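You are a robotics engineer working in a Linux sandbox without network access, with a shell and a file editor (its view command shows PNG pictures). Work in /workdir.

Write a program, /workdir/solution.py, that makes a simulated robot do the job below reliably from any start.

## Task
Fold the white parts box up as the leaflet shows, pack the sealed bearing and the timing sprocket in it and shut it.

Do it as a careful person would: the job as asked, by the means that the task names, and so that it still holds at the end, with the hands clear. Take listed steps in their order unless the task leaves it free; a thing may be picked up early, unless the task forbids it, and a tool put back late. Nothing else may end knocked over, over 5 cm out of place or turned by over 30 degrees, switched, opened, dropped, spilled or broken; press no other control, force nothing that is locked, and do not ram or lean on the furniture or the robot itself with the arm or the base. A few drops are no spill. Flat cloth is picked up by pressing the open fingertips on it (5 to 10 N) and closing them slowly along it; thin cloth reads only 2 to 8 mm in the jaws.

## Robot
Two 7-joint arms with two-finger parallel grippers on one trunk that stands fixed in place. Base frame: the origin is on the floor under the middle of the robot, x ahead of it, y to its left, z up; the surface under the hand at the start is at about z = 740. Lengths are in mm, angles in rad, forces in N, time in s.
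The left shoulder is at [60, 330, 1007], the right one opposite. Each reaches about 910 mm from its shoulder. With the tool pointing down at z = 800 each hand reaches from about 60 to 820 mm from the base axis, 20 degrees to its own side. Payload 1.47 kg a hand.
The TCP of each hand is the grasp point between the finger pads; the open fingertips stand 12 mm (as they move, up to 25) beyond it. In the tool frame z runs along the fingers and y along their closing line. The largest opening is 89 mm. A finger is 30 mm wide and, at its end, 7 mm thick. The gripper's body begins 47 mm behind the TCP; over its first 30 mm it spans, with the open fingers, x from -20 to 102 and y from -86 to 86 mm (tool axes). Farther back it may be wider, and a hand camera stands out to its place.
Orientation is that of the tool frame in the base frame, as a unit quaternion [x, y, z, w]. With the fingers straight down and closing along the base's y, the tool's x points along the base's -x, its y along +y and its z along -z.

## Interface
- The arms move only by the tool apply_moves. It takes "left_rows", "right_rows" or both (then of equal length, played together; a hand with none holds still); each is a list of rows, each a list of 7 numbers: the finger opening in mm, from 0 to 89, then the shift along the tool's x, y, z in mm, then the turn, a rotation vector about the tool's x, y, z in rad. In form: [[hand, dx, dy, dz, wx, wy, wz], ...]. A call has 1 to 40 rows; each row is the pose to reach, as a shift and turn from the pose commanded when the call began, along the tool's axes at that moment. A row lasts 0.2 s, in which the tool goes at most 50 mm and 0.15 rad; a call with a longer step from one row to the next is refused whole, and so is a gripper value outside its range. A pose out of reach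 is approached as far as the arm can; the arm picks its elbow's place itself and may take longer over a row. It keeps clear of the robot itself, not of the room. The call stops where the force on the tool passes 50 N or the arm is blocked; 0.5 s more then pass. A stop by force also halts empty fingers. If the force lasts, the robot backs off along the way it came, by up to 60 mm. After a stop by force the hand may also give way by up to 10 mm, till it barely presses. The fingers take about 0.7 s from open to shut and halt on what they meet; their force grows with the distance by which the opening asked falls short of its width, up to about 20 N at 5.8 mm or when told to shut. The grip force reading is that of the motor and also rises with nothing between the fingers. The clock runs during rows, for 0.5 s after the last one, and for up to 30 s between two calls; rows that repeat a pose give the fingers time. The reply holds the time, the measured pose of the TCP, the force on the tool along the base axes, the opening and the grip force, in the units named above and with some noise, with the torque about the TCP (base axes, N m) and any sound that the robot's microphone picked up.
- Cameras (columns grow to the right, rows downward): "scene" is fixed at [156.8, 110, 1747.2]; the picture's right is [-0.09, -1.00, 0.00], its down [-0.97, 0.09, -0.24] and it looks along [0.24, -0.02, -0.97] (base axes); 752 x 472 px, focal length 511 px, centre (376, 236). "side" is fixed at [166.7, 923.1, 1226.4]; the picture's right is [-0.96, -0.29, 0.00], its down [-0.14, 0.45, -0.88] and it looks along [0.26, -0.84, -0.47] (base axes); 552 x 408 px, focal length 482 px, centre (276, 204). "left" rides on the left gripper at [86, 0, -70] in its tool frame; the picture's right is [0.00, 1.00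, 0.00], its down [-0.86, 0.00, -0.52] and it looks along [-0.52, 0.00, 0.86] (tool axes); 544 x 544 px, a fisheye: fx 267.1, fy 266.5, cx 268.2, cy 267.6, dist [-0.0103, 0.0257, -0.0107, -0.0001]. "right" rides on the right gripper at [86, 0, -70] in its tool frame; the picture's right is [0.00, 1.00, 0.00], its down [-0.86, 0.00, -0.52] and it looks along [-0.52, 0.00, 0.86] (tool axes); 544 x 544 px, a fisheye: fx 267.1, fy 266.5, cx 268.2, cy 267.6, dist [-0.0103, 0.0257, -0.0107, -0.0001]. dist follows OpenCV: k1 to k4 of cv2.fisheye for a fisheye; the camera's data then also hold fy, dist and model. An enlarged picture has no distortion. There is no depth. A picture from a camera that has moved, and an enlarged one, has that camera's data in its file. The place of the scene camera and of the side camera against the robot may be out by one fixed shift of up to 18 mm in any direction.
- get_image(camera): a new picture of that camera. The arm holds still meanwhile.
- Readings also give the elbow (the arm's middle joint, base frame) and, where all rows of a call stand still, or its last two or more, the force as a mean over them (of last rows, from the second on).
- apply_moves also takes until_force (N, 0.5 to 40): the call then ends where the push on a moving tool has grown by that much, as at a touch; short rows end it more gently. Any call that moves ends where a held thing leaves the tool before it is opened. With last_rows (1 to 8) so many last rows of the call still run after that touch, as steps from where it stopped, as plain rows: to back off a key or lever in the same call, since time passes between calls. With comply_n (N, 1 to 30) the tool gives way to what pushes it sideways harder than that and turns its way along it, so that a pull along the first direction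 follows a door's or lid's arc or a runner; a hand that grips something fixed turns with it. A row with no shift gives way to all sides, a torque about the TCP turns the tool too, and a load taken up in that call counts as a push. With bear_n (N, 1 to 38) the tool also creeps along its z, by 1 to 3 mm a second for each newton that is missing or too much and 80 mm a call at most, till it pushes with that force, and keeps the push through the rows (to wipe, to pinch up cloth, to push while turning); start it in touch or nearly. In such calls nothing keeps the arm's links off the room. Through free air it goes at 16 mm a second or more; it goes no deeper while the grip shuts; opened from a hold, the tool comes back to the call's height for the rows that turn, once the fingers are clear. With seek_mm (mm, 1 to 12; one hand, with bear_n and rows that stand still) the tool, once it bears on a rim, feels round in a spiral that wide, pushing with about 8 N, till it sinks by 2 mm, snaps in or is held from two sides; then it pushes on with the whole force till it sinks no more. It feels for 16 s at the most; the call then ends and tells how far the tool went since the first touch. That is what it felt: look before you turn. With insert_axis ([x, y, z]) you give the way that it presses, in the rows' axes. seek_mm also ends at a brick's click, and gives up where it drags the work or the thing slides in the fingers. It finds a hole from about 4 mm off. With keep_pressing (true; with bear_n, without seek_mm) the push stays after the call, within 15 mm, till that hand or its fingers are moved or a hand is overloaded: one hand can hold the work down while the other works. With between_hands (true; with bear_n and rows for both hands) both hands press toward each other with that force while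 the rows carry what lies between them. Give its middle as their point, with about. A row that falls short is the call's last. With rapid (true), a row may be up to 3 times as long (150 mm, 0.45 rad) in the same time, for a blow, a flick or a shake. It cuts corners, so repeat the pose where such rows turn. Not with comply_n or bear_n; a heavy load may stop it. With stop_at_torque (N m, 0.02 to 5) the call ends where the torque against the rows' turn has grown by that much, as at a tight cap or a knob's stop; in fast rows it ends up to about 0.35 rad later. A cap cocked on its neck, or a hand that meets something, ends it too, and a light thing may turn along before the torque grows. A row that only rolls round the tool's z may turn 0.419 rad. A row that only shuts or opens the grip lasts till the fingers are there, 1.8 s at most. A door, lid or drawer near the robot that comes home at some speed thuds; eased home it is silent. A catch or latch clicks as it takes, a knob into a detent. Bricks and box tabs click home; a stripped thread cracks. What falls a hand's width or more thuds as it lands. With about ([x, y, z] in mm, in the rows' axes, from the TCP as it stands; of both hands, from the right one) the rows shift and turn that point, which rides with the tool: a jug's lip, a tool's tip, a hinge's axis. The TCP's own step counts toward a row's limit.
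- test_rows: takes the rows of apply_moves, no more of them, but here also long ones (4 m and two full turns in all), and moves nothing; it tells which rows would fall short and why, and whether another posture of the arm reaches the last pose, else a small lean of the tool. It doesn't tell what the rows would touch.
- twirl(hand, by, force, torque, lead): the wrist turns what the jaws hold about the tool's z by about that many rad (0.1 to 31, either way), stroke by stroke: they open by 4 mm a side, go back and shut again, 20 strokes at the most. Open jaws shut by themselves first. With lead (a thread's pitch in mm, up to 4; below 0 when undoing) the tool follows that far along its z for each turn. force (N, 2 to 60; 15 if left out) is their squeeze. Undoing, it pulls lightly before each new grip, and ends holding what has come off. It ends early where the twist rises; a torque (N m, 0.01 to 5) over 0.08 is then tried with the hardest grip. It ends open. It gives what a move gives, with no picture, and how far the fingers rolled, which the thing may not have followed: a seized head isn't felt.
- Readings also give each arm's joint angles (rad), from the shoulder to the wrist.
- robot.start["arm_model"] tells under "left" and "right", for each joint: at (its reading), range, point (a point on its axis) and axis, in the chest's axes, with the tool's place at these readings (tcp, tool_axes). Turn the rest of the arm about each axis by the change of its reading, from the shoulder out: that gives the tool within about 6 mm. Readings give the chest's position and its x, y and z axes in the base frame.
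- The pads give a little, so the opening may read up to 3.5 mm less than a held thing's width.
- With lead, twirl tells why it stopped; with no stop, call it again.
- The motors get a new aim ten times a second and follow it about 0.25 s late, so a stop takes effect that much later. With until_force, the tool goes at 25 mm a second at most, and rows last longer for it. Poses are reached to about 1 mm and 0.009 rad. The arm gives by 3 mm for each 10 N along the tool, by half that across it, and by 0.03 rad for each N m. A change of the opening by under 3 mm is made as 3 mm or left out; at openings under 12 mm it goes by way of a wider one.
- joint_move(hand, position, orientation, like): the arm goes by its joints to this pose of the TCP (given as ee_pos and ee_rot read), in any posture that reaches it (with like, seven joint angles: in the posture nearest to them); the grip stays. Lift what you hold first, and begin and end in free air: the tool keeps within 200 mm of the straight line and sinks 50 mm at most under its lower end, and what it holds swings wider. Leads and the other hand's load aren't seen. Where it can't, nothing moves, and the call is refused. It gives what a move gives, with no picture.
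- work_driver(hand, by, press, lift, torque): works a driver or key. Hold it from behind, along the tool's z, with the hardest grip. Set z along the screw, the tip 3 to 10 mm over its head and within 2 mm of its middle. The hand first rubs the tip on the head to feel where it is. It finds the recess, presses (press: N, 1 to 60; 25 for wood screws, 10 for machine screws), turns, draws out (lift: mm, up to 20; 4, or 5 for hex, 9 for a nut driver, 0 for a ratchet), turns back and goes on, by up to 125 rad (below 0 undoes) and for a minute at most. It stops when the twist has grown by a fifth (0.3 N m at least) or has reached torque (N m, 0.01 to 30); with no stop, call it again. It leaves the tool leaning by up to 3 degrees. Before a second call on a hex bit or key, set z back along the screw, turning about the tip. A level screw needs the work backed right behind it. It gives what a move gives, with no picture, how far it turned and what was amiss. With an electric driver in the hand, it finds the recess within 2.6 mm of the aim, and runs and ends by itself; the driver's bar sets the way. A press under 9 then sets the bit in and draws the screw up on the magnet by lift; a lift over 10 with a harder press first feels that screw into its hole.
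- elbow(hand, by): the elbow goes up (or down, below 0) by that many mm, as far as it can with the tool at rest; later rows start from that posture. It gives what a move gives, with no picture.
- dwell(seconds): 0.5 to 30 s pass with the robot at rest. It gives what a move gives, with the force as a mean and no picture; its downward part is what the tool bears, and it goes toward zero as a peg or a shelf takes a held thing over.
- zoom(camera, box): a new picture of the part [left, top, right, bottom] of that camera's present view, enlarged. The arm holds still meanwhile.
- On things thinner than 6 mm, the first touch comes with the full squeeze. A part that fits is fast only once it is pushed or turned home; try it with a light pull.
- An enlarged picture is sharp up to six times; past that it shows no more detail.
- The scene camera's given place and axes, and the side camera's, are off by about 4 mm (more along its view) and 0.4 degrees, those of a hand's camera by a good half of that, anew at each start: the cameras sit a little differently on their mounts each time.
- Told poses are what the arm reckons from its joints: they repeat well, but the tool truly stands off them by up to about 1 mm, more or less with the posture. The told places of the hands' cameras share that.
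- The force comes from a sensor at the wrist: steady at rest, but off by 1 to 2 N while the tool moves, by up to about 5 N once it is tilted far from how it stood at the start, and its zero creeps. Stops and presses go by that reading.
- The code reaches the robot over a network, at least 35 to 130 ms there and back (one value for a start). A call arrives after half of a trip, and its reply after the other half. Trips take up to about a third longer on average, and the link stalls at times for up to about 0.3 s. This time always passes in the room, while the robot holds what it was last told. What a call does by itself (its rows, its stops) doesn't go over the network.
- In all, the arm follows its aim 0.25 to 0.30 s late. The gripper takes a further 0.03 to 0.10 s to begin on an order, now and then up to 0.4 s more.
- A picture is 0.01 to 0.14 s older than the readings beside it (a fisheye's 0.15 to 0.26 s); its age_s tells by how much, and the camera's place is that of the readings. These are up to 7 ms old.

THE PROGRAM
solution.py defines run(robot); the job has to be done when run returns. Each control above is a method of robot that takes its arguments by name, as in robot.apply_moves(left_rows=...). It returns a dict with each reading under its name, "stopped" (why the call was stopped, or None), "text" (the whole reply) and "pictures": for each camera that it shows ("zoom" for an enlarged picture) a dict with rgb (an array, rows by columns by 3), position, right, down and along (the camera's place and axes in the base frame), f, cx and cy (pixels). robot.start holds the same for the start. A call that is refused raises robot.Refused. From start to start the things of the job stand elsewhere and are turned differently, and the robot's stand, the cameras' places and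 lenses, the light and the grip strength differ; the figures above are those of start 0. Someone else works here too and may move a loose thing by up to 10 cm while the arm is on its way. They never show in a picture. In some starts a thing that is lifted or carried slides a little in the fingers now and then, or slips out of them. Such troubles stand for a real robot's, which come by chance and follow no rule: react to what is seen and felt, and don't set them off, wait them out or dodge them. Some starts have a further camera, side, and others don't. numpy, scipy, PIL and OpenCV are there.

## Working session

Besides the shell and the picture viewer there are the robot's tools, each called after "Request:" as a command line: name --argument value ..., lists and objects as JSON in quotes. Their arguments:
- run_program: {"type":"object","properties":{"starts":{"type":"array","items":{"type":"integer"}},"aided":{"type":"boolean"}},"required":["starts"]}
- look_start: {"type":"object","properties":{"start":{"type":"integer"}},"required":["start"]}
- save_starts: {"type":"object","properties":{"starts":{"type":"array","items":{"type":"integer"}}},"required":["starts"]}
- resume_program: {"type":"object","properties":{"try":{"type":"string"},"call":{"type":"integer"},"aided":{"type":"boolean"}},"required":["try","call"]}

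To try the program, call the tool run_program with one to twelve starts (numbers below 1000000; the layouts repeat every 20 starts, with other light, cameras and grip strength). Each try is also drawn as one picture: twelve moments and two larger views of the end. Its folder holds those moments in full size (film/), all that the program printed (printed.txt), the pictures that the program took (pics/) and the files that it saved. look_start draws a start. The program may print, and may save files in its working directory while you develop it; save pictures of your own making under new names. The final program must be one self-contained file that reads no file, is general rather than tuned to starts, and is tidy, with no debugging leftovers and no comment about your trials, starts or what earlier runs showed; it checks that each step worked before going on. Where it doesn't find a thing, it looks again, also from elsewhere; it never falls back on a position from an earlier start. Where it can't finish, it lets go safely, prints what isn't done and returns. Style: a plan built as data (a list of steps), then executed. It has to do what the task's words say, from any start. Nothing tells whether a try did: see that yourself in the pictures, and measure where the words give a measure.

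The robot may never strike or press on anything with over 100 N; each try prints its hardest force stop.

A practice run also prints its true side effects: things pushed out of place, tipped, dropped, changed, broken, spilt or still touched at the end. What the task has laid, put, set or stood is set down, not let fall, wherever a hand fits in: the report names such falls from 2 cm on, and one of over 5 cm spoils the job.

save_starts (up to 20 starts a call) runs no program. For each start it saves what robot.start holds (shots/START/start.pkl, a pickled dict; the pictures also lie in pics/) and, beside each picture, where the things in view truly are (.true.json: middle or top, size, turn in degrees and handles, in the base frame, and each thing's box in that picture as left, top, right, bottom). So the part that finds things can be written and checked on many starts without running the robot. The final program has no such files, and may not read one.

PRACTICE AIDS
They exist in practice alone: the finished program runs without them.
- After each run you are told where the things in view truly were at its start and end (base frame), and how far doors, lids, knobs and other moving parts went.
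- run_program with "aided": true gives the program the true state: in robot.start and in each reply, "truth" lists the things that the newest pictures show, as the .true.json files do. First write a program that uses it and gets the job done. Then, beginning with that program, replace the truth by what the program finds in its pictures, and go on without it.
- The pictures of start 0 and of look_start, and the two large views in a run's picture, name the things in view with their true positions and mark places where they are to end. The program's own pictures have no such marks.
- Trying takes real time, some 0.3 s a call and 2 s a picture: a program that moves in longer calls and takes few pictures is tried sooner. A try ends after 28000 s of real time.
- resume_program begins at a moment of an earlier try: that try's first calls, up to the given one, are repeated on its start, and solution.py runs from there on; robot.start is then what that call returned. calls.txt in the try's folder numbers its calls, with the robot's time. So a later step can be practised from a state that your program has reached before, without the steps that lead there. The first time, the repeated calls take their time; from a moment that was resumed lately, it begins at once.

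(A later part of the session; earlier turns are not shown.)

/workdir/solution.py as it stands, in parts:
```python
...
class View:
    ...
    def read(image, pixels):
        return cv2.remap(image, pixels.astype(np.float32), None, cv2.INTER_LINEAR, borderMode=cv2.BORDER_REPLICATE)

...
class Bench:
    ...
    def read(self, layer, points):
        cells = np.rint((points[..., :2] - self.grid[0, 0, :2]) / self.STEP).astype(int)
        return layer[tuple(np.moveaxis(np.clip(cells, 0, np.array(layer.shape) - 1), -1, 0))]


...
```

```bash
cd /workdir/dev; cat core.py ops.py dbg.py x5.py stat.py lg lgg
```

```text
"""Fold the white parts box, pack the sealed bearing and the timing sprocket, and shut it."""

from contextlib import suppress
from dataclasses import dataclass, field
from functools import partial
from typing import Callable

import cv2
import numpy as np
from scipy.spatial.transform import Rotation

HANDS = ("left", "right")
UP = np.array([0.0, 0.0, 1.0])
DOWN = np.diag([-1.0, 1.0, -1.0])
TABLE_Z = 740.0
TIP = np.array([0.0, 0.0, 24.0])    # end of the shut fingers, in the tool frame
FINGER = 15.0                       # half the width of a finger
JOINT_STIFFNESS = np.array([550.0, 500.0, 550.0, 1000.0, 600.0, 500.0, 300.0])  # N m / rad


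class Failed(Exception):
    """A step did not do what it should."""


class Slipped(Failed):
    """What the jaws held has left them."""


def vec(*values):
    return np.array(values, float)


def rot_z(degrees):
    return Rotation.from_euler("z", degrees, degrees=True).as_matrix()


# A pose is seven numbers: the end of the shut fingers (x, y, z), the hand's yaw (unwrapped,
# degrees), how far the wrist leans toward +x and +y (degrees), and the opening of the jaws.

def orientation(pose):
    lean = Rotation.from_rotvec([-pose[5], pose[4], 0.0], degrees=True).as_matrix()
    return lean @ rot_z(pose[3]) @ DOWN


def tcp_of(pose):
    return pose[:3] - orientation(pose) @ TIP


def shifted(pose, by):
    return np.r_[pose[:3] + by, pose[3:]]


def changed(pose, z=None, gap=None):
    pose = pose.copy()
    if z is not None:
        pose[2] = z
    if gap is not None:
        pose[6] = gap
    return pose


def finger_rise(gap):
    """How much shorter the fingers are at this opening than when shut."""
    return 54.3 - np.sqrt(55.0 ** 2 - (gap / 2 - 9.0) ** 2)


class Arm:
    """Kinematics of one arm, from the robot's own description of it."""

    def __init__(self, start, hand):
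        model = start["arm_model"][hand]
        axes, origin = np.array(start["chest axes"]).T, np.array(start["chest position"])
        self.zero = np.array(model["at"])
        self.points = np.array(model["point"]) @ axes.T + origin
        self.axes = np.array(model["axis"]) @ axes.T
        self.tcp = axes @ model["tcp"] + origin
        self.tool = Rotation.from_matrix(axes @ np.array(model["tool_axes"]).T).as_matrix()

    def forward(self, joints):
        """Fingertip, orientation and the fingertip's Jacobian at these joint angles."""
        turn, shift, points, axes = np.eye(3), np.zeros(3), [], []
        steps = Rotation.from_rotvec(self.axes * (joints - self.zero)[:, None]).as_matrix()
        for step, point, axis in zip(steps, self.points, self.axes):
            points.append(turn @ point + shift)
            axes.append(turn @ axis)
            shift = shift + turn @ (point - step @ point)
            turn = turn @ step
        tip = turn @ (self.tcp + self.tool @ TIP) + shift
        return tip, turn @ self.tool, np.vstack([np.cross(axes, tip - points).T, np.transpose(axes)])

    def upright_posture(self, pose):
        """Joint angles for the pose with the elbow straight above the arm's line."""
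        joints = vec(0.2, 0.0, 0.0, 2.0, 0.0, 1.2, np.radians(abs(pose[3])) - 2.9)
        free, scale = [0, 1, 3, 4, 5, 6], vec(1, 1, 1, 300, 300, 300)
        for _ in range(40):
            tip, turn, jacobian = self.forward(joints)
            error = np.r_[pose[:3] - tip, Rotation.from_matrix(orientation(pose) @ turn.T).as_rotvec()]
            step = np.linalg.lstsq(jacobian[:, free] * scale[:, None], error * scale, rcond=None)[0]
            joints[free] += np.clip(step, -0.3, 0.3)
        return joints


class Rig:
    """Both arms: moves through poses and keeps track of what they were told."""

    def __init__(self, robot):
        self.robot, self.reading, self.clicks = robot, robot.start, 0
        self.arms = {hand: Arm(robot.start, hand) for hand in HANDS}
        self.zero = {hand: np.zeros(3) for hand in HANDS}
        self.aim = {hand: vec(0, 0, 0, 0, 0, 0, min(89.0, robot.start[hand + "_width"])) for hand in HANDS}
        for hand in HANDS:
            self.aim[hand] = self.pose(hand)

    def note(self, reply):
        if "left_ee_pos" in reply:
            self.reading = reply
        self.clicks += sum(line.count("click") for line in reply["text"].splitlines() if line.startswith("heard"))
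        return reply

    def picture(self, hand):
        return self.note(self.robot.get_image(camera=hand))["pictures"][hand]

    def wait(self, seconds):
        if seconds:
            self.note(self.robot.dwell(seconds=seconds))

    def pose(self, hand):
        """The measured pose, with the opening that was asked for."""
        turn = Rotation.from_quat(self.reading[hand + "_ee_rot"]).as_matrix()
        back = -turn[:, 2]
        lean = back[:2] * np.degrees(np.arctan2(np.hypot(*back[:2]), back[2])) / max(np.hypot(*back[:2]), 1e-9)
        flat = orientation(vec(0, 0, 0, 0, *lean)).T @ turn
        yaw, told = -np.degrees(np.arctan2(flat[1, 0], flat[0, 0])), self.aim[hand]
        yaw += 360 * np.round((told[3] - yaw) / 360)
        return np.r_[self.reading[hand + "_ee_pos"] + turn @ TIP, yaw, lean, told[6]]

    def width(self, hand):
        return self.reading[hand + "_width"]

    def force(self, hand):
        return np.array(self.reading[hand + "_contact_force"]) - self.zero[hand]

    def tare(self, hand):
        self.zero[hand] = np.array(self.reading[hand + "_contact_force"])

    def give(self, hand, force):
        """How far the fingertips yield to this force."""
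        jacobian = self.arms[hand].forward(np.array(self.reading[hand + "_joint angles"]))[2][:3]
        return jacobian @ (jacobian.T @ force / JOINT_STIFFNESS) / 1000

    def steps(self, hand, way, speed):
        """The way cut into poses that lie one row apart."""
        poses = [self.aim[hand]]
        for goal in way:
            last = poses[-1]
            only_rolls = not np.any(np.r_[(goal - last)[:3], goal[4:6], last[4:6]])
            turn = abs(goal[3] - last[3]) / (2.5 if only_rolls else 1) + np.hypot(*(goal - last)[4:6])
            far = max(np.linalg.norm(goal[:3] - last[:3]), np.linalg.norm(tcp_of(goal) - tcp_of(last)))
            count = max(1, int(np.ceil(max(far / (0.2 * speed), turn / 7.5) - 1e-6)))
            poses += list(np.linspace(last, goal, count + 1)[1:])
        return poses[1:]

    def rows(self, hand, poses):
        origin, axes = tcp_of(self.aim[hand]), orientation(self.aim[hand]).T
        return [[float(pose[6]), *(axes @ (tcp_of(pose) - origin)).tolist(),
                 *Rotation.from_matrix(axes @ orientation(pose)).as_rotvec().tolist()] for pose in poses]

    def move(self, ways, speed=200.0, rest=0):
        """Move each hand through its list of poses, then stand for `rest` rows."""
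        steps = {hand: self.steps(hand, way, speed) for hand, way in ways.items()}
        count = max(map(len, steps.values())) + rest
        for poses in steps.values():
            poses += [poses[-1]] * (count - len(poses))
        first = 0
        while first < count:
            size = 40
            for hand, poses in steps.items():
                turned = [abs(pose[3] - self.aim[hand][3]) > 150 for pose in poses[first:first + 40]]
                size = min(size, turned.index(True) if any(turned) else 40)
            parts = {hand: poses[first:first + size] for hand, poses in steps.items()}
            reply = self.note(self.robot.apply_moves(**{hand + "_rows": self.rows(hand, part)
                                                        for hand, part in parts.items()}))
            for hand, part in parts.items():
                self.aim[hand] = part[-1]
            self.check(reply, parts)
            first += size

    def check(self, reply, hands):
        """Give up the move if it was stopped or fell short."""
        short = [hand for hand in hands if np.linalg.norm(self.pose(hand)[:3] - self.aim[hand][:3])
                 > 5 + 1.5 * np.linalg.norm(self.force(hand))
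                 or abs(self.pose(hand)[3] - self.aim[hand][3]) > 6]
        if reply["stopped"] or short:
            for hand in HANDS if reply["stopped"] else short:
                self.aim[hand] = self.pose(hand)
            why = reply["stopped"] or "out of reach"
            raise (Slipped if "left the tool" in why else Failed)(f"a move was cut short ({why})")

    def go(self, hand, *way, **options):
        self.move({hand: list(way)}, **options)

    def grip(self, hand, gap, rest=5):
        self.go(hand, changed(self.aim[hand], gap=gap), rest=rest)

    def rise(self, hands, height):
        """Take the load off without dragging anything, then go straight up to this height over the bench."""
        self.move({hand: [shifted(self.pose(hand), UP * 4)] for hand in hands}, speed=40.0)
        self.move({hand: [changed(self.aim[hand], z=max(self.aim[hand][2], TABLE_Z + height))] for hand in hands})

    def straighten(self, hand, pose):
        """Go to a pose high in free air with the elbow upright."""
        self.note(self.robot.joint_move(
            hand=hand, position=tcp_of(pose).tolist(), like=self.arms[hand].upright_posture(pose).tolist(),
            orientation=Rotation.from_matrix(orientation(pose)).as_quat().tolist()))
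        self.aim[hand] = changed(pose, gap=self.aim[hand][6])

    def bear(self, wants, speed=20.0, tries=3, within=1.5):
        """Lean on things: each hand goes to its pose and on until it feels its force."""
        aims = {hand: shifted(pose, -self.give(hand, force)) for hand, (pose, force) in wants.items()}
        for _ in range(tries):
            self.move({hand: [aim] for hand, aim in aims.items()}, speed=speed, rest=2)
            misses = {hand: force - self.force(hand) for hand, (_, force) in wants.items()}
            worst = max(np.abs(miss).max() for miss in misses.values())
            LOG('bear', *misses.values())
            if worst < within:
                break
            aims = {hand: shifted(aims[hand], -self.give(hand, miss)) for hand, miss in misses.items()}
        return worst


class Frame:
    """The blank's own axes: origin on the table under the middle of its floor, y toward the lid."""

    def __init__(self, x, y, yaw):
        self.origin, self.yaw, self.axes = vec(x, y, TABLE_Z), yaw, rot_z(yaw)

    def point(self, local):
        return self.origin + np.asarray(local, float) @ self.axes.T

    def local(self, point):
        return (np.asarray(point)[..., :3] - self.origin) @ self.axes

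    def pose(self, local, yaw, lean=(0, 0), gap=0.0):
        return np.r_[self.point(local), yaw + self.yaw, self.axes[:2, :2] @ lean, gap]



# ---------------------------------------------------------------- touching the card

MOST_GIVE = 32.0    # an arm that is kept much farther than this from its aim counts as blocked


def lowest_corner(pose):
    """How far the lowest corner of the shut fingers lies under the middle of their end."""
    return np.abs(orientation(pose)[2, :2]) @ [FINGER, 4.6]


def hover(pose, height=10.0):
    return shifted(pose, UP * (height + lowest_corner(pose)))


def press_down(rig, spots, force=26.0):
    """From just above its spot, each hand presses straight down on the card."""
    rig.move({hand: [hover(spot, -2.5)] for hand, spot in spots.items()}, speed=25.0, rest=2)
    force = min(force, *(MOST_GIVE / np.linalg.norm(rig.give(hand, UP)) for hand in spots))
    wants = {hand: (changed(hover(spot, 0), z=rig.pose(hand)[2]), UP * force) for hand, spot in spots.items()}
    if rig.bear(wants, speed=30.0, within=0.12 * force + 1) > 0.4 * force + 1:
        raise Failed("the card is not where the hand presses")


def ease_off(rig, hand, height):
    """Rise slowly from the card, so that what the hand has tipped up settles gently."""
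    rig.go(hand, rig.pose(hand), shifted(rig.pose(hand), UP * height), speed=40.0)


class Crease:
    """A hinge line on the bench, and a shut hand that works on its panel with its narrow side."""

    def __init__(self, rig, box, hand, yaw, at, out, length):
        self.rig, self.box, self.hand, self.yaw = rig, box, hand, yaw
        self.at, self.out, self.length = vec(*at, 0), vec(*out, 0), length
        self.bench = 0.0    # the height at which this hand has felt the bench

    def pose(self, away, z, force=(0, 0)):
        """The finger's leading edge so far from the hinge and so high, when it bears `force`."""
        pose = self.box.pose(self.at + self.out * (away + FINGER) + UP * z, self.yaw)
        return shifted(pose, -self.rig.give(self.hand, self.push(*force)))

    def ready(self):
        return self.pose(self.length + 6, 8)

    def push(self, outward, upward):
        return self.box.axes @ self.out * outward + UP * upward

    def where(self):
        offset = self.box.local(self.rig.pose(self.hand)) - self.at
        return offset @ self.out - FINGER, offset[2]

    def felt(self):
        force = self.rig.force(self.hand) @ self.box.axes
        return force @ self.out, force[2]

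    def touch(self):
        """Feel for the bench, then for the card's edge just above it, and tell where that is."""
        self.rig.go(self.hand, self.pose(self.length + 7, -1.8), speed=25.0, rest=2)
        self.bench = self.where()[1]
        LOG('bench', self.bench, np.array(self.felt()))
        if self.bench > 2.0:
            raise Failed("the finger stands on the card instead of beside it")
        z = self.bench + 1
        for away in self.length + vec(5, 2, -1.5, -3.5, -5.5, -7.5, -9.5):
            self.rig.go(self.hand, self.pose(away, z), speed=15.0, rest=2)
            outward, upward = self.felt()
            LOG('feel', away - self.length, z, np.array(self.where()), np.array(self.felt()))
            if outward > 1.3 + 1.5 * max(0, upward):
                return self.where()[0]
            z += np.clip(self.bench + 1 - self.where()[1], -1, 0.5)
        raise Failed("the card's edge is not where it was seen")

    def bite(self, edge, force):
        """With the fingertips down on the bench, push against the card's edge, and tell where it is."""
        self.rig.go(self.hand, self.pose(edge + 1.5, self.where()[1]), self.pose(edge + 1.5, self.bench - 1),
                    self.pose(edge - 2.5, self.bench - 1), speed=10.0, rest=2)
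        LOG('seat', np.array(self.where()), np.array(self.felt()))
        self.rig.bear({self.hand: (self.pose(*self.where()), self.push(force, 2.0))}, speed=8.0, within=1.2)
        LOG('bite', np.array(self.where()), np.array(self.felt()))
        return self.where()[0]

    def prise(self, force, upto=46, sag=0.0):
        """Lift the panel's edge off the bench by friction, far enough for the crease to set."""
        rig, hand, length = self.rig, self.hand, self.length

        def arc(degrees):
            cos, sin = np.cos(np.radians(degrees)), np.sin(np.radians(degrees))
            reach = length - sag * min(1, degrees / 20) ** 2 - 4 * (degrees / upto) ** 2
            return shifted(start, self.push(reach * cos - length, reach * sin + min(2, degrees / 2)))
        for more in (1.0, 1.15, 1.3):
            edge = self.touch()
            LOG('touch', np.array(self.where()), np.array(self.felt()))
            edge = self.bite(edge, 0.75 * force * more)
            rig.go(hand, shifted(rig.aim[hand], UP * 5), speed=3.0)
            rig.go(hand, self.pose(edge + 2.5, 4), speed=10.0)
            edge = self.bite(edge + 0.5, force * more)
            start = rig.aim[hand]
            angles = np.r_[np.degrees(np.arange(1, 11) / length), np.linspace(630 / length, upto, 20)]
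            rig.go(hand, *map(arc, angles), speed=30.0, rest=2)
            LOG('prise', edge - length, np.array(self.where()), np.array(self.felt()))
            if self.felt()[0] > 2.0:
                self.at += self.out * (edge + 1 - length)
                return
            rig.go(hand, self.pose(length + 6, self.where()[1]), self.ready(), speed=50.0)
        raise Failed("the card's edge slid off the finger")

    def swing(self, angles, force):
        """Carry a prised edge through these angles by friction, bearing on it with an even force."""
        def arc(degrees):
            cos, sin = np.cos(np.radians(degrees)), np.sin(np.radians(degrees))
            return self.pose(reach * cos + sin, 1.5 + reach * sin - cos, (force * cos, force * sin))
        away, z = self.where()
        reach = np.hypot(away, z - 1.5)
        for last, angle in zip(angles, angles[1:]):
            self.rig.go(self.hand, *map(arc, np.linspace(last, angle, 4)[1:]), speed=50.0, rest=2)
            borne = np.dot(self.felt(), (np.cos(np.radians(angle)), np.sin(np.radians(angle))))
            LOG('swing', angle, reach, borne, np.array(self.where()), np.array(self.felt()))
            if borne < 1.0:
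                raise Failed("the card's edge slid off the finger")
            reach += 0.2 * (borne - force)

    def fold_over(self, degrees, hold, aside=(0, 0, 0), force=4.5):
        """Get behind the raised panel, push it over, keep it there for a while and ease it back."""
        rig, hand, length = self.rig, self.hand, self.length

        def arc(degrees):
            cos, sin = np.cos(np.radians(degrees)), np.sin(np.radians(degrees))
            bear = force * sin, -force * cos * (degrees > 90)
            if degrees <= 90:
                return self.pose(length * cos + 1.5 * sin, max(3.5, 1.5 + length * sin - 13), bear)
            return self.pose((length - 13) * cos + 1.5 * sin, 1.5 + (length - 13) * sin - 1.5 * cos, bear)
        rig.go(hand, self.pose(length + 3, self.where()[1]), self.pose(length + 3, 3.5), speed=50.0)
        self.at += aside
        rig.go(hand, *map(arc, np.linspace(20, degrees, 24)), speed=50.0, rest=2)
        LOG('over', degrees, np.array(self.where()), np.array(self.felt()))
        rig.wait(hold)
        rig.go(hand, *map(arc, np.linspace(degrees, 0.45 * degrees - 10, 9)), speed=80.0)


def forward(degrees):
    """The direction of a front panel that is folded this far in all, in the box's axes."""
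    return vec(0, -np.cos(np.radians(degrees)), np.sin(np.radians(degrees)))


def backward(degrees):
    """The same for a back panel."""
    return forward(180 - degrees)


def on_inner_wall(wall, roll, reach):
    """A point of the inner wall's outer face; `roll` is the sum of the two folds at the wall's top."""
    return (vec(0, -91.5, 1.5) + 51.1 * forward(wall) + 6.9 * forward(wall + 0.58 * roll)
            + reach * forward(wall + roll) - 1.5 * forward(wall + roll + 90))


def on_back(reach, *folds):
    """A point of the outer face of the back wall, the lid or the flap, given the folds up to it."""
    angles = np.cumsum(folds)
    hinge = sum((length * backward(angle) for length, angle in zip((51.1, 173.4), angles[:-1])), vec(0, 91.5, 1.5))
    return hinge + reach * backward(angles[-1]) + 1.5 * backward(angles[-1] - 90)


def from_behind(box, point, lean=50):
    """The left hand, leaning back, with the leading edge of its fingertips at this point."""
    return box.pose(point + 4.6 * backward(-lean), 180, (0, lean))


def from_front(box, point, lean, gap, finger=1):
    """The right hand, leaning to the front, with its upper (1) or lower (-1) fingertip at this point."""
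    middle = point - finger * gap / 2 * backward(lean) + finger_rise(gap) * backward(lean - 90)
    return box.pose(middle, -180, (0, -lean), gap)


import pickle,zlib
np.set_printoptions(precision=1, suppress=True, linewidth=220)
SCORES={}; TRUTH={}; FRESH=set(); REC=[]; STATE={}; CUR={'step':'','job':None}
TN={'near side':'left side','far side':'right side','near front ear':'left front ear','far front ear':'right front ear','near back ear':'left back ear','far back ear':'right back ear','front wall':'front wall','wall top':'wall top','inner wall':'inner wall','back wall':'back wall','lid':'lid','near wing':'left lid wing','far wing':'right lid wing','flap':'lid flap'}
SHORT=dict(zip(TN,'S- S+ Ef- Ef+ Eb- Eb+ F T I B L W- W+ P'.split()))
PN={'bearing':'sealed bearing','sprocket':'timing sprocket'}
OUT=[]
def say(*a,loud=False):
    t=' '.join(f'{x:.1f}' if isinstance(x,float) else str(x) for x in a)
    with open('log.txt','a') as f: f.write(t+'\n')
    if loud: print(t[:200])
def LOG(tag,*a):
    if tag=='STEP':
        CUR['step']=a[0]; say(f"== {a[0]} t={CUR['job'].rig.reading['clock']:.0f} call={CUR['calls']}"); snapshot()
    elif tag=='TROUBLE': say('TROUBLE',CUR['step'],':',*a,loud=True)
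    else: say('  ',tag,*a)
def snapshot():
    j=CUR['job']
    STATE[CUR['step']]=(CUR['calls'],zlib.compress(pickle.dumps(dict(aim=j.rig.aim,zero=j.rig.zero,clicks=j.rig.clicks,cams={h:(c.mount,c.tint) for h,c in j.cameras.items()},box=j.box and j.box.numbers(),spot=j.spot and j.spot.numbers(),parts=j.parts,tabs=j.tabs_home,packed=j.packed,bench=j.bench and (j.bench.inside.clip(-100,100).astype(np.int8),j.bench.room.clip(0,120).astype(np.int8))))))
    pickle.dump(STATE,open('state.pkl','wb'))
_note=Rig.note; _check=Rig.check; _jinit=Job.__init__; _views=Job.views; _track=track; _confirm=Job.confirm; _survey=survey; _cal=calibrate; _look=Job.look
CUR['calls']=0
def note(s,r):
    CUR['calls']+=1
    for l in r.get('text','').split('\n'):
        if l and not l.startswith(('clock','left_','right_','chest','stops so far','left joints','right joints','taken')) and 'as was asked' not in l and 'f, cx and cy' not in l: say('  MSG',l[:200])
    tr=r.get('truth')
    if tr and r.get('pictures'):
        if isinstance(tr,dict): tr=tr['things']
        for t in tr:
            n=t['name'].replace('white parts box','').strip() or 'box'
            TRUTH[n]=t; FRESH.add(n)
    return _note(s,r)
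def check(s,r,hands):
    try: _check(s,r,hands)
    except Failed:
        b=CUR['job'].box
        for h in hands: say('  FAIL',h,b.local(s.pose(h)) if b else '',s.pose(h),s.force(h),np.array(s.reading[h+'_joint angles']))
        raise
def jinit(s,robot):
    _jinit(s,robot); CUR['job']=s
    if 'RESUME' in globals():
        import base64
        step,(calls,d)=pickle.loads(base64.b64decode(RESUME)); d=pickle.loads(zlib.decompress(d)); CUR['calls']=calls
        s.rig.aim,s.rig.zero,s.rig.clicks,s.parts=d['aim'],d['zero'],d['clicks'],d['parts']
        for h,(m,t) in d['cams'].items(): s.cameras[h].mount[:]=m; s.cameras[h].tint=t
        s.box=Box.of(d['box']); s.spot=Box.of(d['spot'])
        k=[p.what for p in PLAN].index(globals().get('FROM',step)); del PLAN[:k]; s.bench=Bench.__new__(Bench); s.bench.grid=bench_grid((500,0),(440,720),4,TABLE_Z); s.bench.inside,s.bench.room=(x.astype(float) for x in d['bench']); s.packed=d['packed'] if isinstance(d['packed'],dict) else {k:k in d['packed'] for k in PARTS}; s.tabs_home=d.get('tabs',False)
    if 'UNTIL' in globals(): del PLAN[[p.what for p in PLAN].index(UNTIL)+1:]
def true_box(old):
    T=TRUTH
    if 'box' not in FRESH: return None
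    yaw=T['box']['yaw']
    n=[(k,p) for k,p in {'front wall':(0,-91.5),'back wall':(0,91.5),'left side':(-86.5,0),'right side':(86.5,0)}.items() if k in FRESH]
    ax=[np.degrees(np.arctan2(T[k]['axis'][1],T[k]['axis'][0])) for k,_ in n]
    ax=[(a-yaw+45)%90-45+yaw for a in ax]; yaw=np.mean(ax+[yaw])
    o=np.mean([np.array(T[k]['pivot'][:2])-rot_z(yaw)[:2,:2]@p for k,p in n]+[T['box']['centre'][:2]],0)
    return Box(*o,yaw,{k:T[v]['now'] if v in FRESH else old.folds[k] for k,v in TN.items()})
def angles(b,fresh=True):
    return ' '.join(f"{SHORT[k]}{'=' if TN[k] in FRESH or not fresh else '?'}{b.folds[k]:.0f}" for k in TN if abs(b.folds[k])>.6)
def views(s,hands=HANDS):
    FRESH.clear(); v=_views(s,hands); t=s.box and true_box(s.box)
    REC.append(dict(step=CUR['step'],t=s.rig.reading['clock'],hands=list(hands),pics=[dict(x.picture,rgb=cv2.imencode('.png',np.asarray(x.picture['rgb']))[1]) for x in v],mounts=[x.mount.copy() for x in v],tints=[x.camera.tint for x in v],
        box=s.box and s.box.numbers(),true=t and t.numbers(),fresh=[k for k in TN if TN[k] in FRESH],parts={k:TRUTH[n]['centre'] for k,n in PN.items() if n in FRESH},kind=''))
    with open('looks.pkl','ab') as f:
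        if len(REC)>1: pickle.dump(REC[-2],f)
    return v
def track(views,box,before,expected):
    REC[-1].update(kind='look',expected=expected,before=before)
    b=_track(views,box,before,expected); t=true_box(box.folded(expected))
    if t:
        say('   true',t.numbers()[:3],angles(t),*[f"{k[0]}{t.local(TRUTH[n]['centre'])}" for k,n in PN.items() if n in FRESH],'tilt',TRUTH['box']['tilt'])
        if USE_TRUTH: return t
    if b:
        say('   seen',b.numbers()[:3],angles(b,False),f'agree {agreement(views,b):.2f}')
        if t:
            e=(b.numbers()-t.numbers()); bad={SHORT[k]:round(x) for k,x in zip(NAMES[1:],e[3:]) if abs(x)>4 and TN[k] in FRESH}
            if bad or abs(e[:3]).max()>2: say('   VISION ERR',e[:3],bad)
    else: say('   LOST')
    with open('last.pkl','wb') as f: pickle.dump(REC[-1],f)
    return b
def confirm(s,hands):
    v=s.views(hands); REC[-1]['kind']='confirm'; a=agreement(v,s.box); t=true_box(s.box)
    moved=t and np.linalg.norm(t.origin-s.box.origin)
    say('   confirm',f'{a:.2f}','moved',moved)
    if (moved or 0)>8 if USE_TRUTH else a<(0.3 if s.attempt else 0.52): raise Failed('the box has been moved')
def after(f):
    def g(job):
        f(job); t=true_box(job.box); say('   got',job.box.numbers()[:3],'true',t and t.numbers()[:3],'spot',job.spot.origin[0],job.parts,*[c.mount for c in job.cameras.values()])
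        if USE_TRUTH and t: job.box=t
    return g
for p in PLAN:
    if p.act in (survey,calibrate): p.act=after(p.act)
def PEEK(job,tag):
    rig,b=job.rig,job.box; t=None
    if PEEKS and (PEEKS is True or any(k in CUR['step'] for k in PEEKS)):
        FRESH.clear(); rig.note(rig.robot.get_image(camera='side' if 'side' in rig.robot.start.get('pictures',{}) else 'scene')); t=true_box(b)
    say('  ',tag,'|',*[f"{h[0].upper()} {b.local(rig.pose(h))} F{rig.force(h)@b.axes} w{rig.width(h):.0f}" for h in HANDS],'|',*((angles(t),b.local(t.origin)[:2],TRUTH['box']['tilt']) if t else ()))
def look(s,*a):
    _look(s,*a); say('   parts',*[f"{k[0]}{s.box.local(np.r_[p,0])[:2]}" for k,p in s.parts.items()],[k for k in s.packed if s.packed[k]])
Job.look=look; Rig.note=note; Rig.check=check; Job.__init__=jinit; Job.views=views; Job.confirm=confirm
_run=run
def run(robot):
    try:
        _run(robot)
        if globals().get('HOLD'): CUR['job'].rig.wait(30); CUR['job'].rig.wait(30)
    finally:
        with open('looks.pkl','ab') as f:
            if REC: pickle.dump(REC[-1],f)
        say('END t=',CUR['job'].rig.reading['clock'])

_sd=set_down
def set_down(job,name,way,level):
    d=DROPS.get(name)
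    if d is not None and level>0:
        DROPS.pop(name); rig=job.rig
        rig.go('right',way[0],speed=60.); rig.go('right',*way[1:-2],job.box.pose((*d,68),way[-1][3]-job.box.yaw,gap=40),speed=120.)
        rig.grip('right',70); say('DROPPED',name,d,loud=True); raise Failed('dropped')
    _sd(job,name,way,level)
import sys,re
for r in sys.argv[1:]:
    L=open(f'/workdir/runs/{r}/log.txt').read().split('== ')[1:]
    o=[]
    for b in L:
        h=b.split('\n')[0].rsplit(' t=',1)[0]
        n=len(re.findall(r'^   (?:seen \[|LOST)',b,re.M)); p=re.findall(r'prise \S+ \[.*?\] \[\s*(\S+)',b)
        t=re.findall(r'TROUBLE.* : (.*)',b)
        if n>1 or len(p)>1 or t: o.append(f"{h}: looks {n} prise {p} {t}")
    print(r,re.findall(r'END.*',L[-1]),'prise F',re.findall(r'prise \S+ \[.*?\] \[\s*(\S+)',''.join(L)),'confirm min',min(re.findall(r'confirm (\S+)',''.join(L))),'agree min',min(re.findall(r'agree (\S+)',''.join(L))));[print('    ',x) for x in o]
    print('    ',re.findall(r'true.*',L[-1])[-1][:170])
#!/bin/bash
# lg RUN 'from' 'to'
sed -n "/== $2/,/== $3/p" /workdir/runs/$1/log.txt | sed -E 's/Ef-[=?][0-9]+ Ef\+[=?][0-9]+ Eb-[=?][0-9]+ Eb\+[=?][0-9]+ //; s/S-[=?][0-9]+ S\+[=?][0-9]+ //; s/ +/ /g; s/\[ /[/g' | cut -c1-${4:-170}
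#!/bin/bash
sed -E 's/Ef-[=?][0-9]+ Ef\+[=?][0-9]+ Eb-[=?][0-9]+ Eb\+[=?][0-9]+ //; s/S-[=?][0-9]+ S\+[=?][0-9]+ //; s/ +/ /g; s/\[ /[/g' /workdir/runs/$1*/log.txt | cut -c1-${2:-220}
```

```bash
cd /workdir/dev; cat model.py eyes.py
```

```text
# ---------------------------------------------------------------- the blank

CARD = 3.0


def paired(name, parent, hinge, out, outline):
    """The panel on the robot's side of the box and its mirror image on the far side."""
    return {f"{where} {name}": (parent.format(where), vec(*hinge) * (side, 1), vec(*out) * (side, 1),
                                np.array(outline) * (side, 1)) for where, side in SIDES.items()}


def centred(parent, hinge, out, half):
    """A panel on the box's middle line, from the half of its outline with x > 0."""
    return parent, vec(0, hinge), vec(0, out), np.array(half + [(-x, y) for x, y in half[::-1]])


SIDES = {"near": -1, "far": 1}
EAR = [(90.5, 88.3), (136.5, 88.3), (136.5, 128.3), (126.5, 148.3), (90.5, 148.3)]
WING = [(82, 150), (97, 157), (111, 171), (125.5, 200), (125.5, 294), (82, 311.5)]

# Panel: its parent, a point of its hinge, the way from the hinge into it, its flat outline.
PANELS = {
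    "floor": centred(None, 0, 1, [(86.5, -91.5), (86.5, 91.5)]),
    **paired("side", "floor", (86.5, 0), (1, 0), [(86.5, -88.3), (138, -88.3), (138, 88.3), (86.5, 88.3)]),
    **paired("front ear", "{} side", (0, -88.3), (0, -1), [(x, -y) for x, y in EAR]),
    **paired("back ear", "{} side", (0, 88.3), (0, 1), EAR),
    "front wall": centred("floor", -91.5, -1, [(88.5, -91.5), (88.5, -142.6)]),
    "wall top": centred("front wall", -142.6, -1, [(84.5, -142.6), (84.5, -149.5)]),
    "inner wall": centred("wall top", -149.5, -1, [(84, -149.5), (81.5, -200)]),
    "back wall": centred("floor", 91.5, 1, [(87.5, 91.5), (87.5, 142.6)]),
    "lid": centred("back wall", 142.6, 1, [(83, 142.6), (83, 316)]),
    **paired("wing", "lid", (82, 0), (1, 0), WING),
    "flap": centred("lid", 316, 1, [(78, 316), (66, 360)]),
}

NAMES = list(PANELS)
LEAST_FOLDS = [-35.0 if "ear" in name or name == "lid" else 0.0 for name in NAMES[1:]]    # these can hang backward


def is_fold(name, a, b):
    """Whether this edge of the panel is a crease rather than a cut."""
    lines = [(hinge, out) for other, (parent, hinge, out, _) in PANELS.items() if parent and name in (parent, other)]
    return any(abs((a - hinge) @ out) < 1.5 and abs((b - hinge) @ out) < 1.5 for hinge, out in lines)


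class Slab:
    """One flat panel as a solid: its bounding planes, and points along its edges."""

    def __init__(self, name):
        outline = PANELS[name][3]
        normals, offsets, white, points, tangents = [UP, -UP], [CARD, 0.0], [True, True], [], []
        for a, b in zip(outline, np.roll(outline, -1, axis=0)):
            length = np.linalg.norm(b - a)
            tangent = np.r_[b - a, 0] / length
            normal = np.cross(tangent, UP)
            normal *= np.sign(normal[:2] @ (a - outline.mean(0)))
            normals.append(normal)
            offsets.append(normal[:2] @ a)
            white.append(is_fold(name, a, b))
            for far in np.arange(length % 6 / 2 + 3, length, 6):
                points += [np.r_[a, height] + far * tangent for height in (0, CARD)]
                tangents += [tangent] * 2
        self.normals, self.offsets, self.white = np.array(normals), np.array(offsets), np.array(white)
        self.points, self.tangents = np.array(points), np.array(tangents)


SLABS = [Slab(name) for name in NAMES]
OWNER = np.concatenate([[index] * len(slab.points) for index, slab in enumerate(SLABS)])


class Box(Frame):
    """Where the blank lies and how far each of its panels is folded, in degrees."""

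    def __init__(self, x, y, yaw, folds=None):
        super().__init__(x, y, yaw)
        self.folds = {name: 0.0 for name in NAMES[1:]} | (folds or {})

    def numbers(self):
        return vec(*self.origin[:2], self.yaw, *self.folds.values())

    @staticmethod
    def of(numbers):
        return Box(*numbers[:3], dict(zip(NAMES[1:], numbers[3:])))

    def folded(self, folds):
        return Box(*self.origin[:2], self.yaw, self.folds | folds)

    def placings(self):
        """Each panel's turn and shift from the flat drawing to the base frame."""
        placed = {NAMES[0]: (self.axes, self.origin)}
        for name, angle in self.folds.items():
            parent, hinge, out, _ = PANELS[name]
            turn, shift = placed[parent]
            fold = cv2.Rodrigues(np.radians(angle) * vec(out[1], -out[0], 0))[0]
            pivot = vec(*hinge, CARD / 2)
            placed[name] = turn @ fold, shift + turn @ (pivot - fold @ pivot)
        return list(placed.values())

    def edges(self):
        """Points along all edges, and the edges' directions there."""
        placed = list(zip(SLABS, self.placings()))
        return (np.vstack([slab.points @ turn.T + shift for slab, (turn, shift) in placed]),
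                np.vstack([slab.tangents @ turn.T for slab, (turn, _) in placed]))

    def distance(self, points):
        """About how far these points lie outside the flat blank, seen from above."""
        flat = self.local(points)[..., :2]
        return np.min([(flat @ slab.normals[2:, :2].T - slab.offsets[2:]).max(-1) for slab in SLABS], 0)

    def cast(self, eye, targets):
        """Where the rays from the eye first meet the card (1 at the target), and if it is white there."""
        depth, white = np.full(len(targets), np.inf), np.zeros(len(targets), bool)
        for slab, (turn, shift) in zip(SLABS, self.placings()):
            normals = slab.normals @ turn.T
            slope = (targets - eye) @ normals.T + 1e-12
            cross = (slab.offsets - normals @ (eye - shift)) / slope
            entries = np.where(slope < 0, cross, -np.inf)
            entry = entries.max(1)
            hit = (entry < np.where(slope > 0, cross, np.inf).min(1)) & (entry < depth)
            depth[hit], white[hit] = entry[hit], slab.white[entries[hit].argmax(1)]
        return depth, white


# ---------------------------------------------------------------- pictures

PARTS = {"bearing": 18.0, "sprocket": 10.0}    # the height at which each part's marks are looked for
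WOOD_BLUE = 0.64    # blue over red of the bench, with the card taken as white
GRIPPER_ROW = 283   # the shut fingers show in a wedge below this row of a hand's picture


class Camera:
    """What is learned about a hand's camera: its mount's shift and turn, and how white looks in it."""

    def __init__(self):
        self.mount, self.tint = np.zeros(6), None


class View:
    """A picture from a hand's fisheye camera."""

    def __init__(self, picture, camera):
        self.picture, self.camera, self.mount = picture, camera, camera.mount
        self.axes = np.array([picture[name] for name in ("right", "down", "along")])
        rgb = cv2.GaussianBlur(np.asarray(picture["rgb"], np.float32), (0, 0), 0.6)
        pixels = rgb[:GRIPPER_ROW].reshape(-1, 3)
        white = pixels[pixels[:, 2] >= np.percentile(pixels[:, 2], 96)].mean(0)
        if camera.tint is None:
            camera.tint = white / white[0]
        self.colours = rgb / (camera.tint * white[0])
        self.whiteness = (self.colours[..., 2] - WOOD_BLUE * self.colours[..., 0]) / (1 - WOOD_BLUE)

    def eye(self):
        return self.picture["position"] + self.mount[:3] @ self.axes

    def project(self, points):
        picture = self.picture
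        ray = (points - self.eye()) @ (cv2.Rodrigues(np.radians(self.mount[3:]))[0] @ self.axes).T
        off = np.maximum(np.hypot(ray[..., 0], ray[..., 1]), 1e-9)
        angle = np.arctan2(off, ray[..., 2])
        bent = angle * np.polyval([*picture["dist"][::-1], 1], angle ** 2)
        return ray[..., :2] * (bent / off)[..., None] * (picture["f"], picture["fy"]) + (picture["cx"], picture["cy"])

    def shows(self, pixels):
        u, v = pixels[..., 0], pixels[..., 1]
        middle = np.hypot(u - self.picture["cx"], v - self.picture["cy"])
        lowest = GRIPPER_ROW + np.clip(1.3 * (abs(u - self.picture["cx"]) - 25), 0, 110)
        return (u > 3) & (u < self.colours.shape[1] - 4) & (v > 3) & (v < lowest) & (middle < 295)

    @staticmethod
    def read(image, pixels):
        return cv2.remap(image, pixels.astype(np.float32), None, cv2.INTER_LINEAR, borderMode=cv2.BORDER_REPLICATE)

    def outline(self, box):
        """The edge points at which white card should end here: their numbers, pixels and outward normals."""
        points, tangents = box.edges()
        pixels, eye = self.project(points), self.eye()
        index = np.flatnonzero(self.shows(pixels))
        points, pixels = points[index], pixels[index]
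        aside = np.cross(points - eye, tangents[index])
        aside /= np.linalg.norm(aside, axis=1)[:, None]
        depth, white = (np.reshape(each, (3, -1)) for each in
                        box.cast(eye, np.vstack([points, points - 1.2 * aside, points + 1.2 * aside])))
        keep = (depth[0] > 0.997) & (white[1] != white[2])
        along = self.project(points + tangents[index]) - pixels
        normals = along[:, ::-1] * (1, -1) / np.linalg.norm(along, axis=1)[:, None]
        normals *= (np.sign(np.sum(normals * (self.project(points + aside) - pixels), 1)) * (2 * white[1] - 1))[:, None]
        return index[keep], pixels[keep], normals[keep]

    def drops(self, pixels, normals, offsets):
        """How much the whiteness falls across each edge point, at these offsets along its normal."""
        if not len(pixels):
            return np.zeros((0, len(offsets)))
        places = pixels[:, None] + normals[:, None] * offsets[:, None]
        ahead, beside = 1.1 * normals[:, None], normals[:, None, ::-1] * (1, -1)
        inside, outside = (np.mean([self.read(self.whiteness, places + side * ahead + step * beside)
                                    for step in (-1.3, 0, 1.3)], 0) for side in (-1, 1))
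        return (inside - outside) / (np.maximum(np.maximum(inside, outside), 0) + 0.25)

    def match(self, box, span):
        """Pair the outline with the nearest strong edges of the picture, `span` pixels off at most."""
        index, pixels, normals = self.outline(box)
        offsets = np.arange(-span, span + 0.1, 0.25)
        drops = self.drops(pixels, normals, offsets)
        best = (drops * (1 - 0.4 * (offsets / span) ** 2)).argmax(1)
        keep = drops[np.arange(len(best)), best] > 0.18
        return index[keep], (pixels + normals * offsets[best][:, None])[keep], normals[keep]


def refine(views, box, spans, loose=(), calibrate=False):
    """Fit the box's place and folds (mainly the loose ones), or else its place and the cameras' mounts."""
    mounts = list({view.camera: view.mount for view in views}.values()) if calibrate else []
    free = 3 if calibrate else len(NAMES) + 2
    guess = np.r_[box.numbers()[:free], np.zeros(6 * len(mounts))]
    slack = np.r_[[100.0] * 3, [6.0 if name in loose else 0.6 for name in NAMES[1:free - 2]],
                  np.tile([2.0] * 3 + [0.3] * 3, len(mounts))]
    numbers = np.concatenate([box.numbers()[:free], *mounts])

    def placed(numbers):
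        for mount, values in zip(mounts, numbers[free:].reshape(-1, 6)):
            mount[:] = values
        return Box.of(np.r_[numbers[:free], box.numbers()[free:]])

    def misses(numbers):
        points = placed(numbers).edges()[0]
        return np.concatenate([np.sum((view.project(points[index]) - pixels) * normals, 1)
                               for view, (index, pixels, normals) in zip(views, matches)])

    for span in spans:
        matches = [view.match(placed(numbers), span) for view in views]
        miss = misses(numbers)
        jacobian = np.column_stack([misses(numbers + step) - miss for step in np.eye(len(numbers)) / 100]) * 100
        step = np.zeros(len(numbers))
        for width in (span, span / 2, span / 4, span / 4):
            weighted = jacobian.T / (1 + ((miss + jacobian @ step) / width) ** 2)
            step = np.linalg.solve(weighted @ jacobian + np.diag(slack ** -2),
                                   (guess - numbers) / slack ** 2 - weighted @ miss)
        numbers = numbers + step
        numbers[3:free] = np.maximum(numbers[3:free], LEAST_FOLDS[:free - 3])
    return placed(numbers)


def evidence(views, box, span=0.8):
    """For every edge point that should show: its panel, and how many pixels off it does show (inf if not)."""
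    owners, misses, offsets = [], [], np.arange(-span, span + 0.1, 0.8)
    for view in views:
        index, pixels, normals = view.outline(box)
        owners.append(OWNER[index])
        misses.append(np.where(view.drops(pixels, normals, offsets) > 0.18, abs(offsets), np.inf).min(1))
    return np.concatenate(owners), np.concatenate(misses)


def agreement(views, box):
    """The share of the box's outline that the pictures bear out."""
    misses = evidence(views, box)[1]
    return np.isfinite(misses).sum() / max(len(misses), 100)


def bench_grid(middle, half, step, z):
    x, y = (np.arange(-size, size + 1, step) + centre for centre, size in zip(middle, half))
    return np.stack(np.meshgrid(x, y, [z], indexing="ij"), -1)[:, :, 0]


def from_above(view, grid):
    """The picture's colours on a level grid, and where it shows that grid."""
    pixels = view.project(grid)
    return view.read(view.colours, pixels), view.shows(pixels)


def is_card(colours):
    return (colours[..., 2] > 0.82 * colours[..., 0]) & (colours[..., 2] > 0.45)


def is_wood(colours):
    return (abs(colours[..., 2] / (colours[..., 0] + 0.01) - WOOD_BLUE) < 0.09) & (colours[..., 0] > 0.22)


def search(views, box, reach, turn):
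    """Find the box within `reach` mm and `turn` degrees by the shape of its white area."""
    step, half = 4, 400
    middle = box.origin[:2]
    near, wide = (bench_grid(middle, (size, size), step, TABLE_Z + CARD) for size in (half, half + reach))
    turns, scores = np.arange(-turn, turn + 1, 3), 0
    for view in views:
        colours, shown = from_above(view, wide)
        seen = (np.where(is_card(colours), 1, -1) * shown).astype(np.float32)
        shape = np.isfinite(box.cast(view.eye(), near.reshape(-1, 3))[0]).reshape(near.shape[:2]).astype(np.float32)
        shape = 2 * shape - cv2.dilate(shape, np.ones((11, 11)))
        pivot = (half / step, half / step)
        scores += np.array([cv2.matchTemplate(seen, cv2.warpAffine(
            shape, cv2.getRotationMatrix2D(pivot, float(angle), 1), shape.shape), cv2.TM_CCORR) for angle in turns])
    best, row, column = np.unravel_index(scores.argmax(), scores.shape)
    return Box(*(middle - reach + step * vec(row, column)), box.yaw + turns[best], box.folds)


def judge(views, place):
    """A measure of how well a box at about this place explains the pictures, by its edges and its area."""
    grid = bench_grid(place.point((0, 80, 0))[:2], (200, 340), 6, TABLE_Z)
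    cells = []
    for view in views:
        colours, shown = from_above(view, grid)
        worth = (1.0 * is_card(colours) - is_wood(colours)) * shown
        cells.append((view.eye(), grid[worth != 0], worth[worth != 0]))

    def merit(box):
        edges = np.sum(np.maximum(1 - evidence(views, box, 2.4)[1] / 4, -0.5))
        return edges + sum(worth @ np.isfinite(box.cast(eye, points)[0]) for eye, points, worth in cells)
    return merit


def track(views, box, before, after):
    """The box as the pictures show it, or None. Some folds may be anywhere from `before` to `after`."""
    def fitted(boxes, loose):
        return [refine(views, box, (10, 6, 4, 2.5, 2, 2), loose) for box in boxes]
    ends = [box.folded(after), box] if after else [box]
    places = fitted(ends, ())
    if max(agreement(views, place) for place in places) < 0.7:
        places += fitted([search(views, end, 140, 30) for end in ends], ())
    place = max(places, key=lambda place: np.isfinite(evidence(views, place)[1]).sum())
    merit = judge(views, place)
    way = [place.folded({name: before[name] + share * (after[name] - before[name]) for name in after})
           for share in np.linspace(0, 1, 16 * bool(after))]
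    found = max(fitted([place.folded(end.folds) for end in ends] + sorted(way, key=merit)[-2:], after), key=merit)
    return found if agreement(views, found) > 0.7 else None


def ring(inner, outer, step):
    """A kernel that takes the mean between two radii."""
    reach = np.arange(-40, 40 + step / 2, step)
    radius = np.hypot(*np.meshgrid(reach, reach))
    kernel = ((radius >= inner) & (radius <= outer)).astype(np.float32)
    return kernel / kernel.sum()


def likeness(view, name, grid, step, box):
    """How much each point of the grid looks like the middle of the part, and how well it is seen."""
    colours, shown = from_above(view, grid)
    coarse = grid[::4, ::4]
    unhidden = np.float32(box.cast(view.eye(), coarse.reshape(-1, 3))[0] > 1).reshape(coarse.shape[:2])
    red, green, blue = np.moveaxis(colours, -1, 0)

    def mean(image, inner, outer):
        return cv2.filter2D(image.astype(np.float32), -1, ring(inner, outer, step))
    seal = (red - 1.84 * green + 0.84 * blue) * 5    # the bearing's red seal; nil for wood and for grey
    score = (mean(seal, 13, 20) - np.maximum(mean(seal, 0, 8), mean(seal, 26, 32))) / (mean(red, 31, 39) + 0.05)
    if name == "sprocket":
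        dark = np.clip((blue / (red + 0.01) - 0.7) / 0.2, 0, 1) * np.clip((0.6 - red) / 0.15, 0, 1)
        score = mean(dark, 0, 23) - 1.5 * mean(dark, 31, 39) - np.clip(score, 0, 1)
    unhidden = mean(cv2.resize(unhidden, shown.shape[::-1]), 0, 25)
    return score, (mean(shown, 0, 30) > 0.97) * ((unhidden + 0.1) / np.linalg.norm(grid - view.eye(), axis=-1)) ** 4


def find_part(views, name, middle, half, box, bench):
    """The part's middle, if it lies within `half` of `middle` and on the bench, or else None."""
    step = 2
    grid = bench_grid(middle, np.add(half, 40), step, TABLE_Z + PARTS[name] + 1)
    scores, weights = np.moveaxis([likeness(view, name, grid, step, box) for view in views], 1, 0)
    score = np.sum(scores * weights, 0) / (np.sum(weights, 0) + 1e-30) * np.all(abs(grid[..., :2] - middle) <= half, -1)
    score *= bench.read(bench.inside, grid) > 5
    best = np.unravel_index(score.argmax(), score.shape)
    SCORES[name] = score[best], (score * (np.linalg.norm(grid - grid[best], axis=-1) > 45)).max()
    if score[best] < 0.5:
        return None
    return grid[(score > 0.85 * score[best]) & (np.linalg.norm(grid - grid[best], axis=-1) < 15)].mean(0)[:2]


class Bench:
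    """A map of the bench: how far each point lies inside its rim, and from what stands on it."""

    STEP = 4

    def __init__(self, views, box):
        self.grid = bench_grid((500, 0), (440, 720), self.STEP, TABLE_Z)
        wood, seen = np.zeros((2, *self.grid.shape[:2]), bool)
        for view in views:
            colours, shown = from_above(view, self.grid)
            wood |= shown & is_wood(cv2.blur(colours, (2, 2)))
            seen |= shown
        wood = cv2.morphologyEx(wood.astype(np.uint8), cv2.MORPH_OPEN, np.ones((5, 5)))
        _, labels, stats, _ = cv2.connectedComponentsWithStats(wood)
        wood = (stats[:, cv2.CC_STAT_AREA] > 1500)[labels] & (wood > 0)
        top = cv2.fillConvexPoly(np.zeros(wood.shape, np.uint8), cv2.convexHull(cv2.findNonZero(np.uint8(wood))), 1)
        other = top & np.uint8(seen & ~wood & (box.distance(self.grid) > 14))
        _, labels, stats, _ = cv2.connectedComponentsWithStats(cv2.morphologyEx(other, cv2.MORPH_OPEN, np.ones((9, 9))))
        taken = np.uint8((stats[:, cv2.CC_STAT_AREA] > 700)[labels] & (labels > 0))
        self.inside = self.distance(top) - self.distance(1 - top)
        self.room = self.distance(1 - taken)

    def distance(self, mask):
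        return cv2.distanceTransform(mask, cv2.DIST_L2, 5) * self.STEP

    def read(self, layer, points):
        cells = np.rint((points[..., :2] - self.grid[0, 0, :2]) / self.STEP).astype(int)
        return layer[tuple(np.moveaxis(np.clip(cells, 0, np.array(layer.shape) - 1), -1, 0))]
```

```bash
cd /workdir/dev; ./mk "PEEKS=False" "HOLD=True"; python3 -c "import ast;ast.parse(open('../solution.py').read())"
```

```text
(no output)
```

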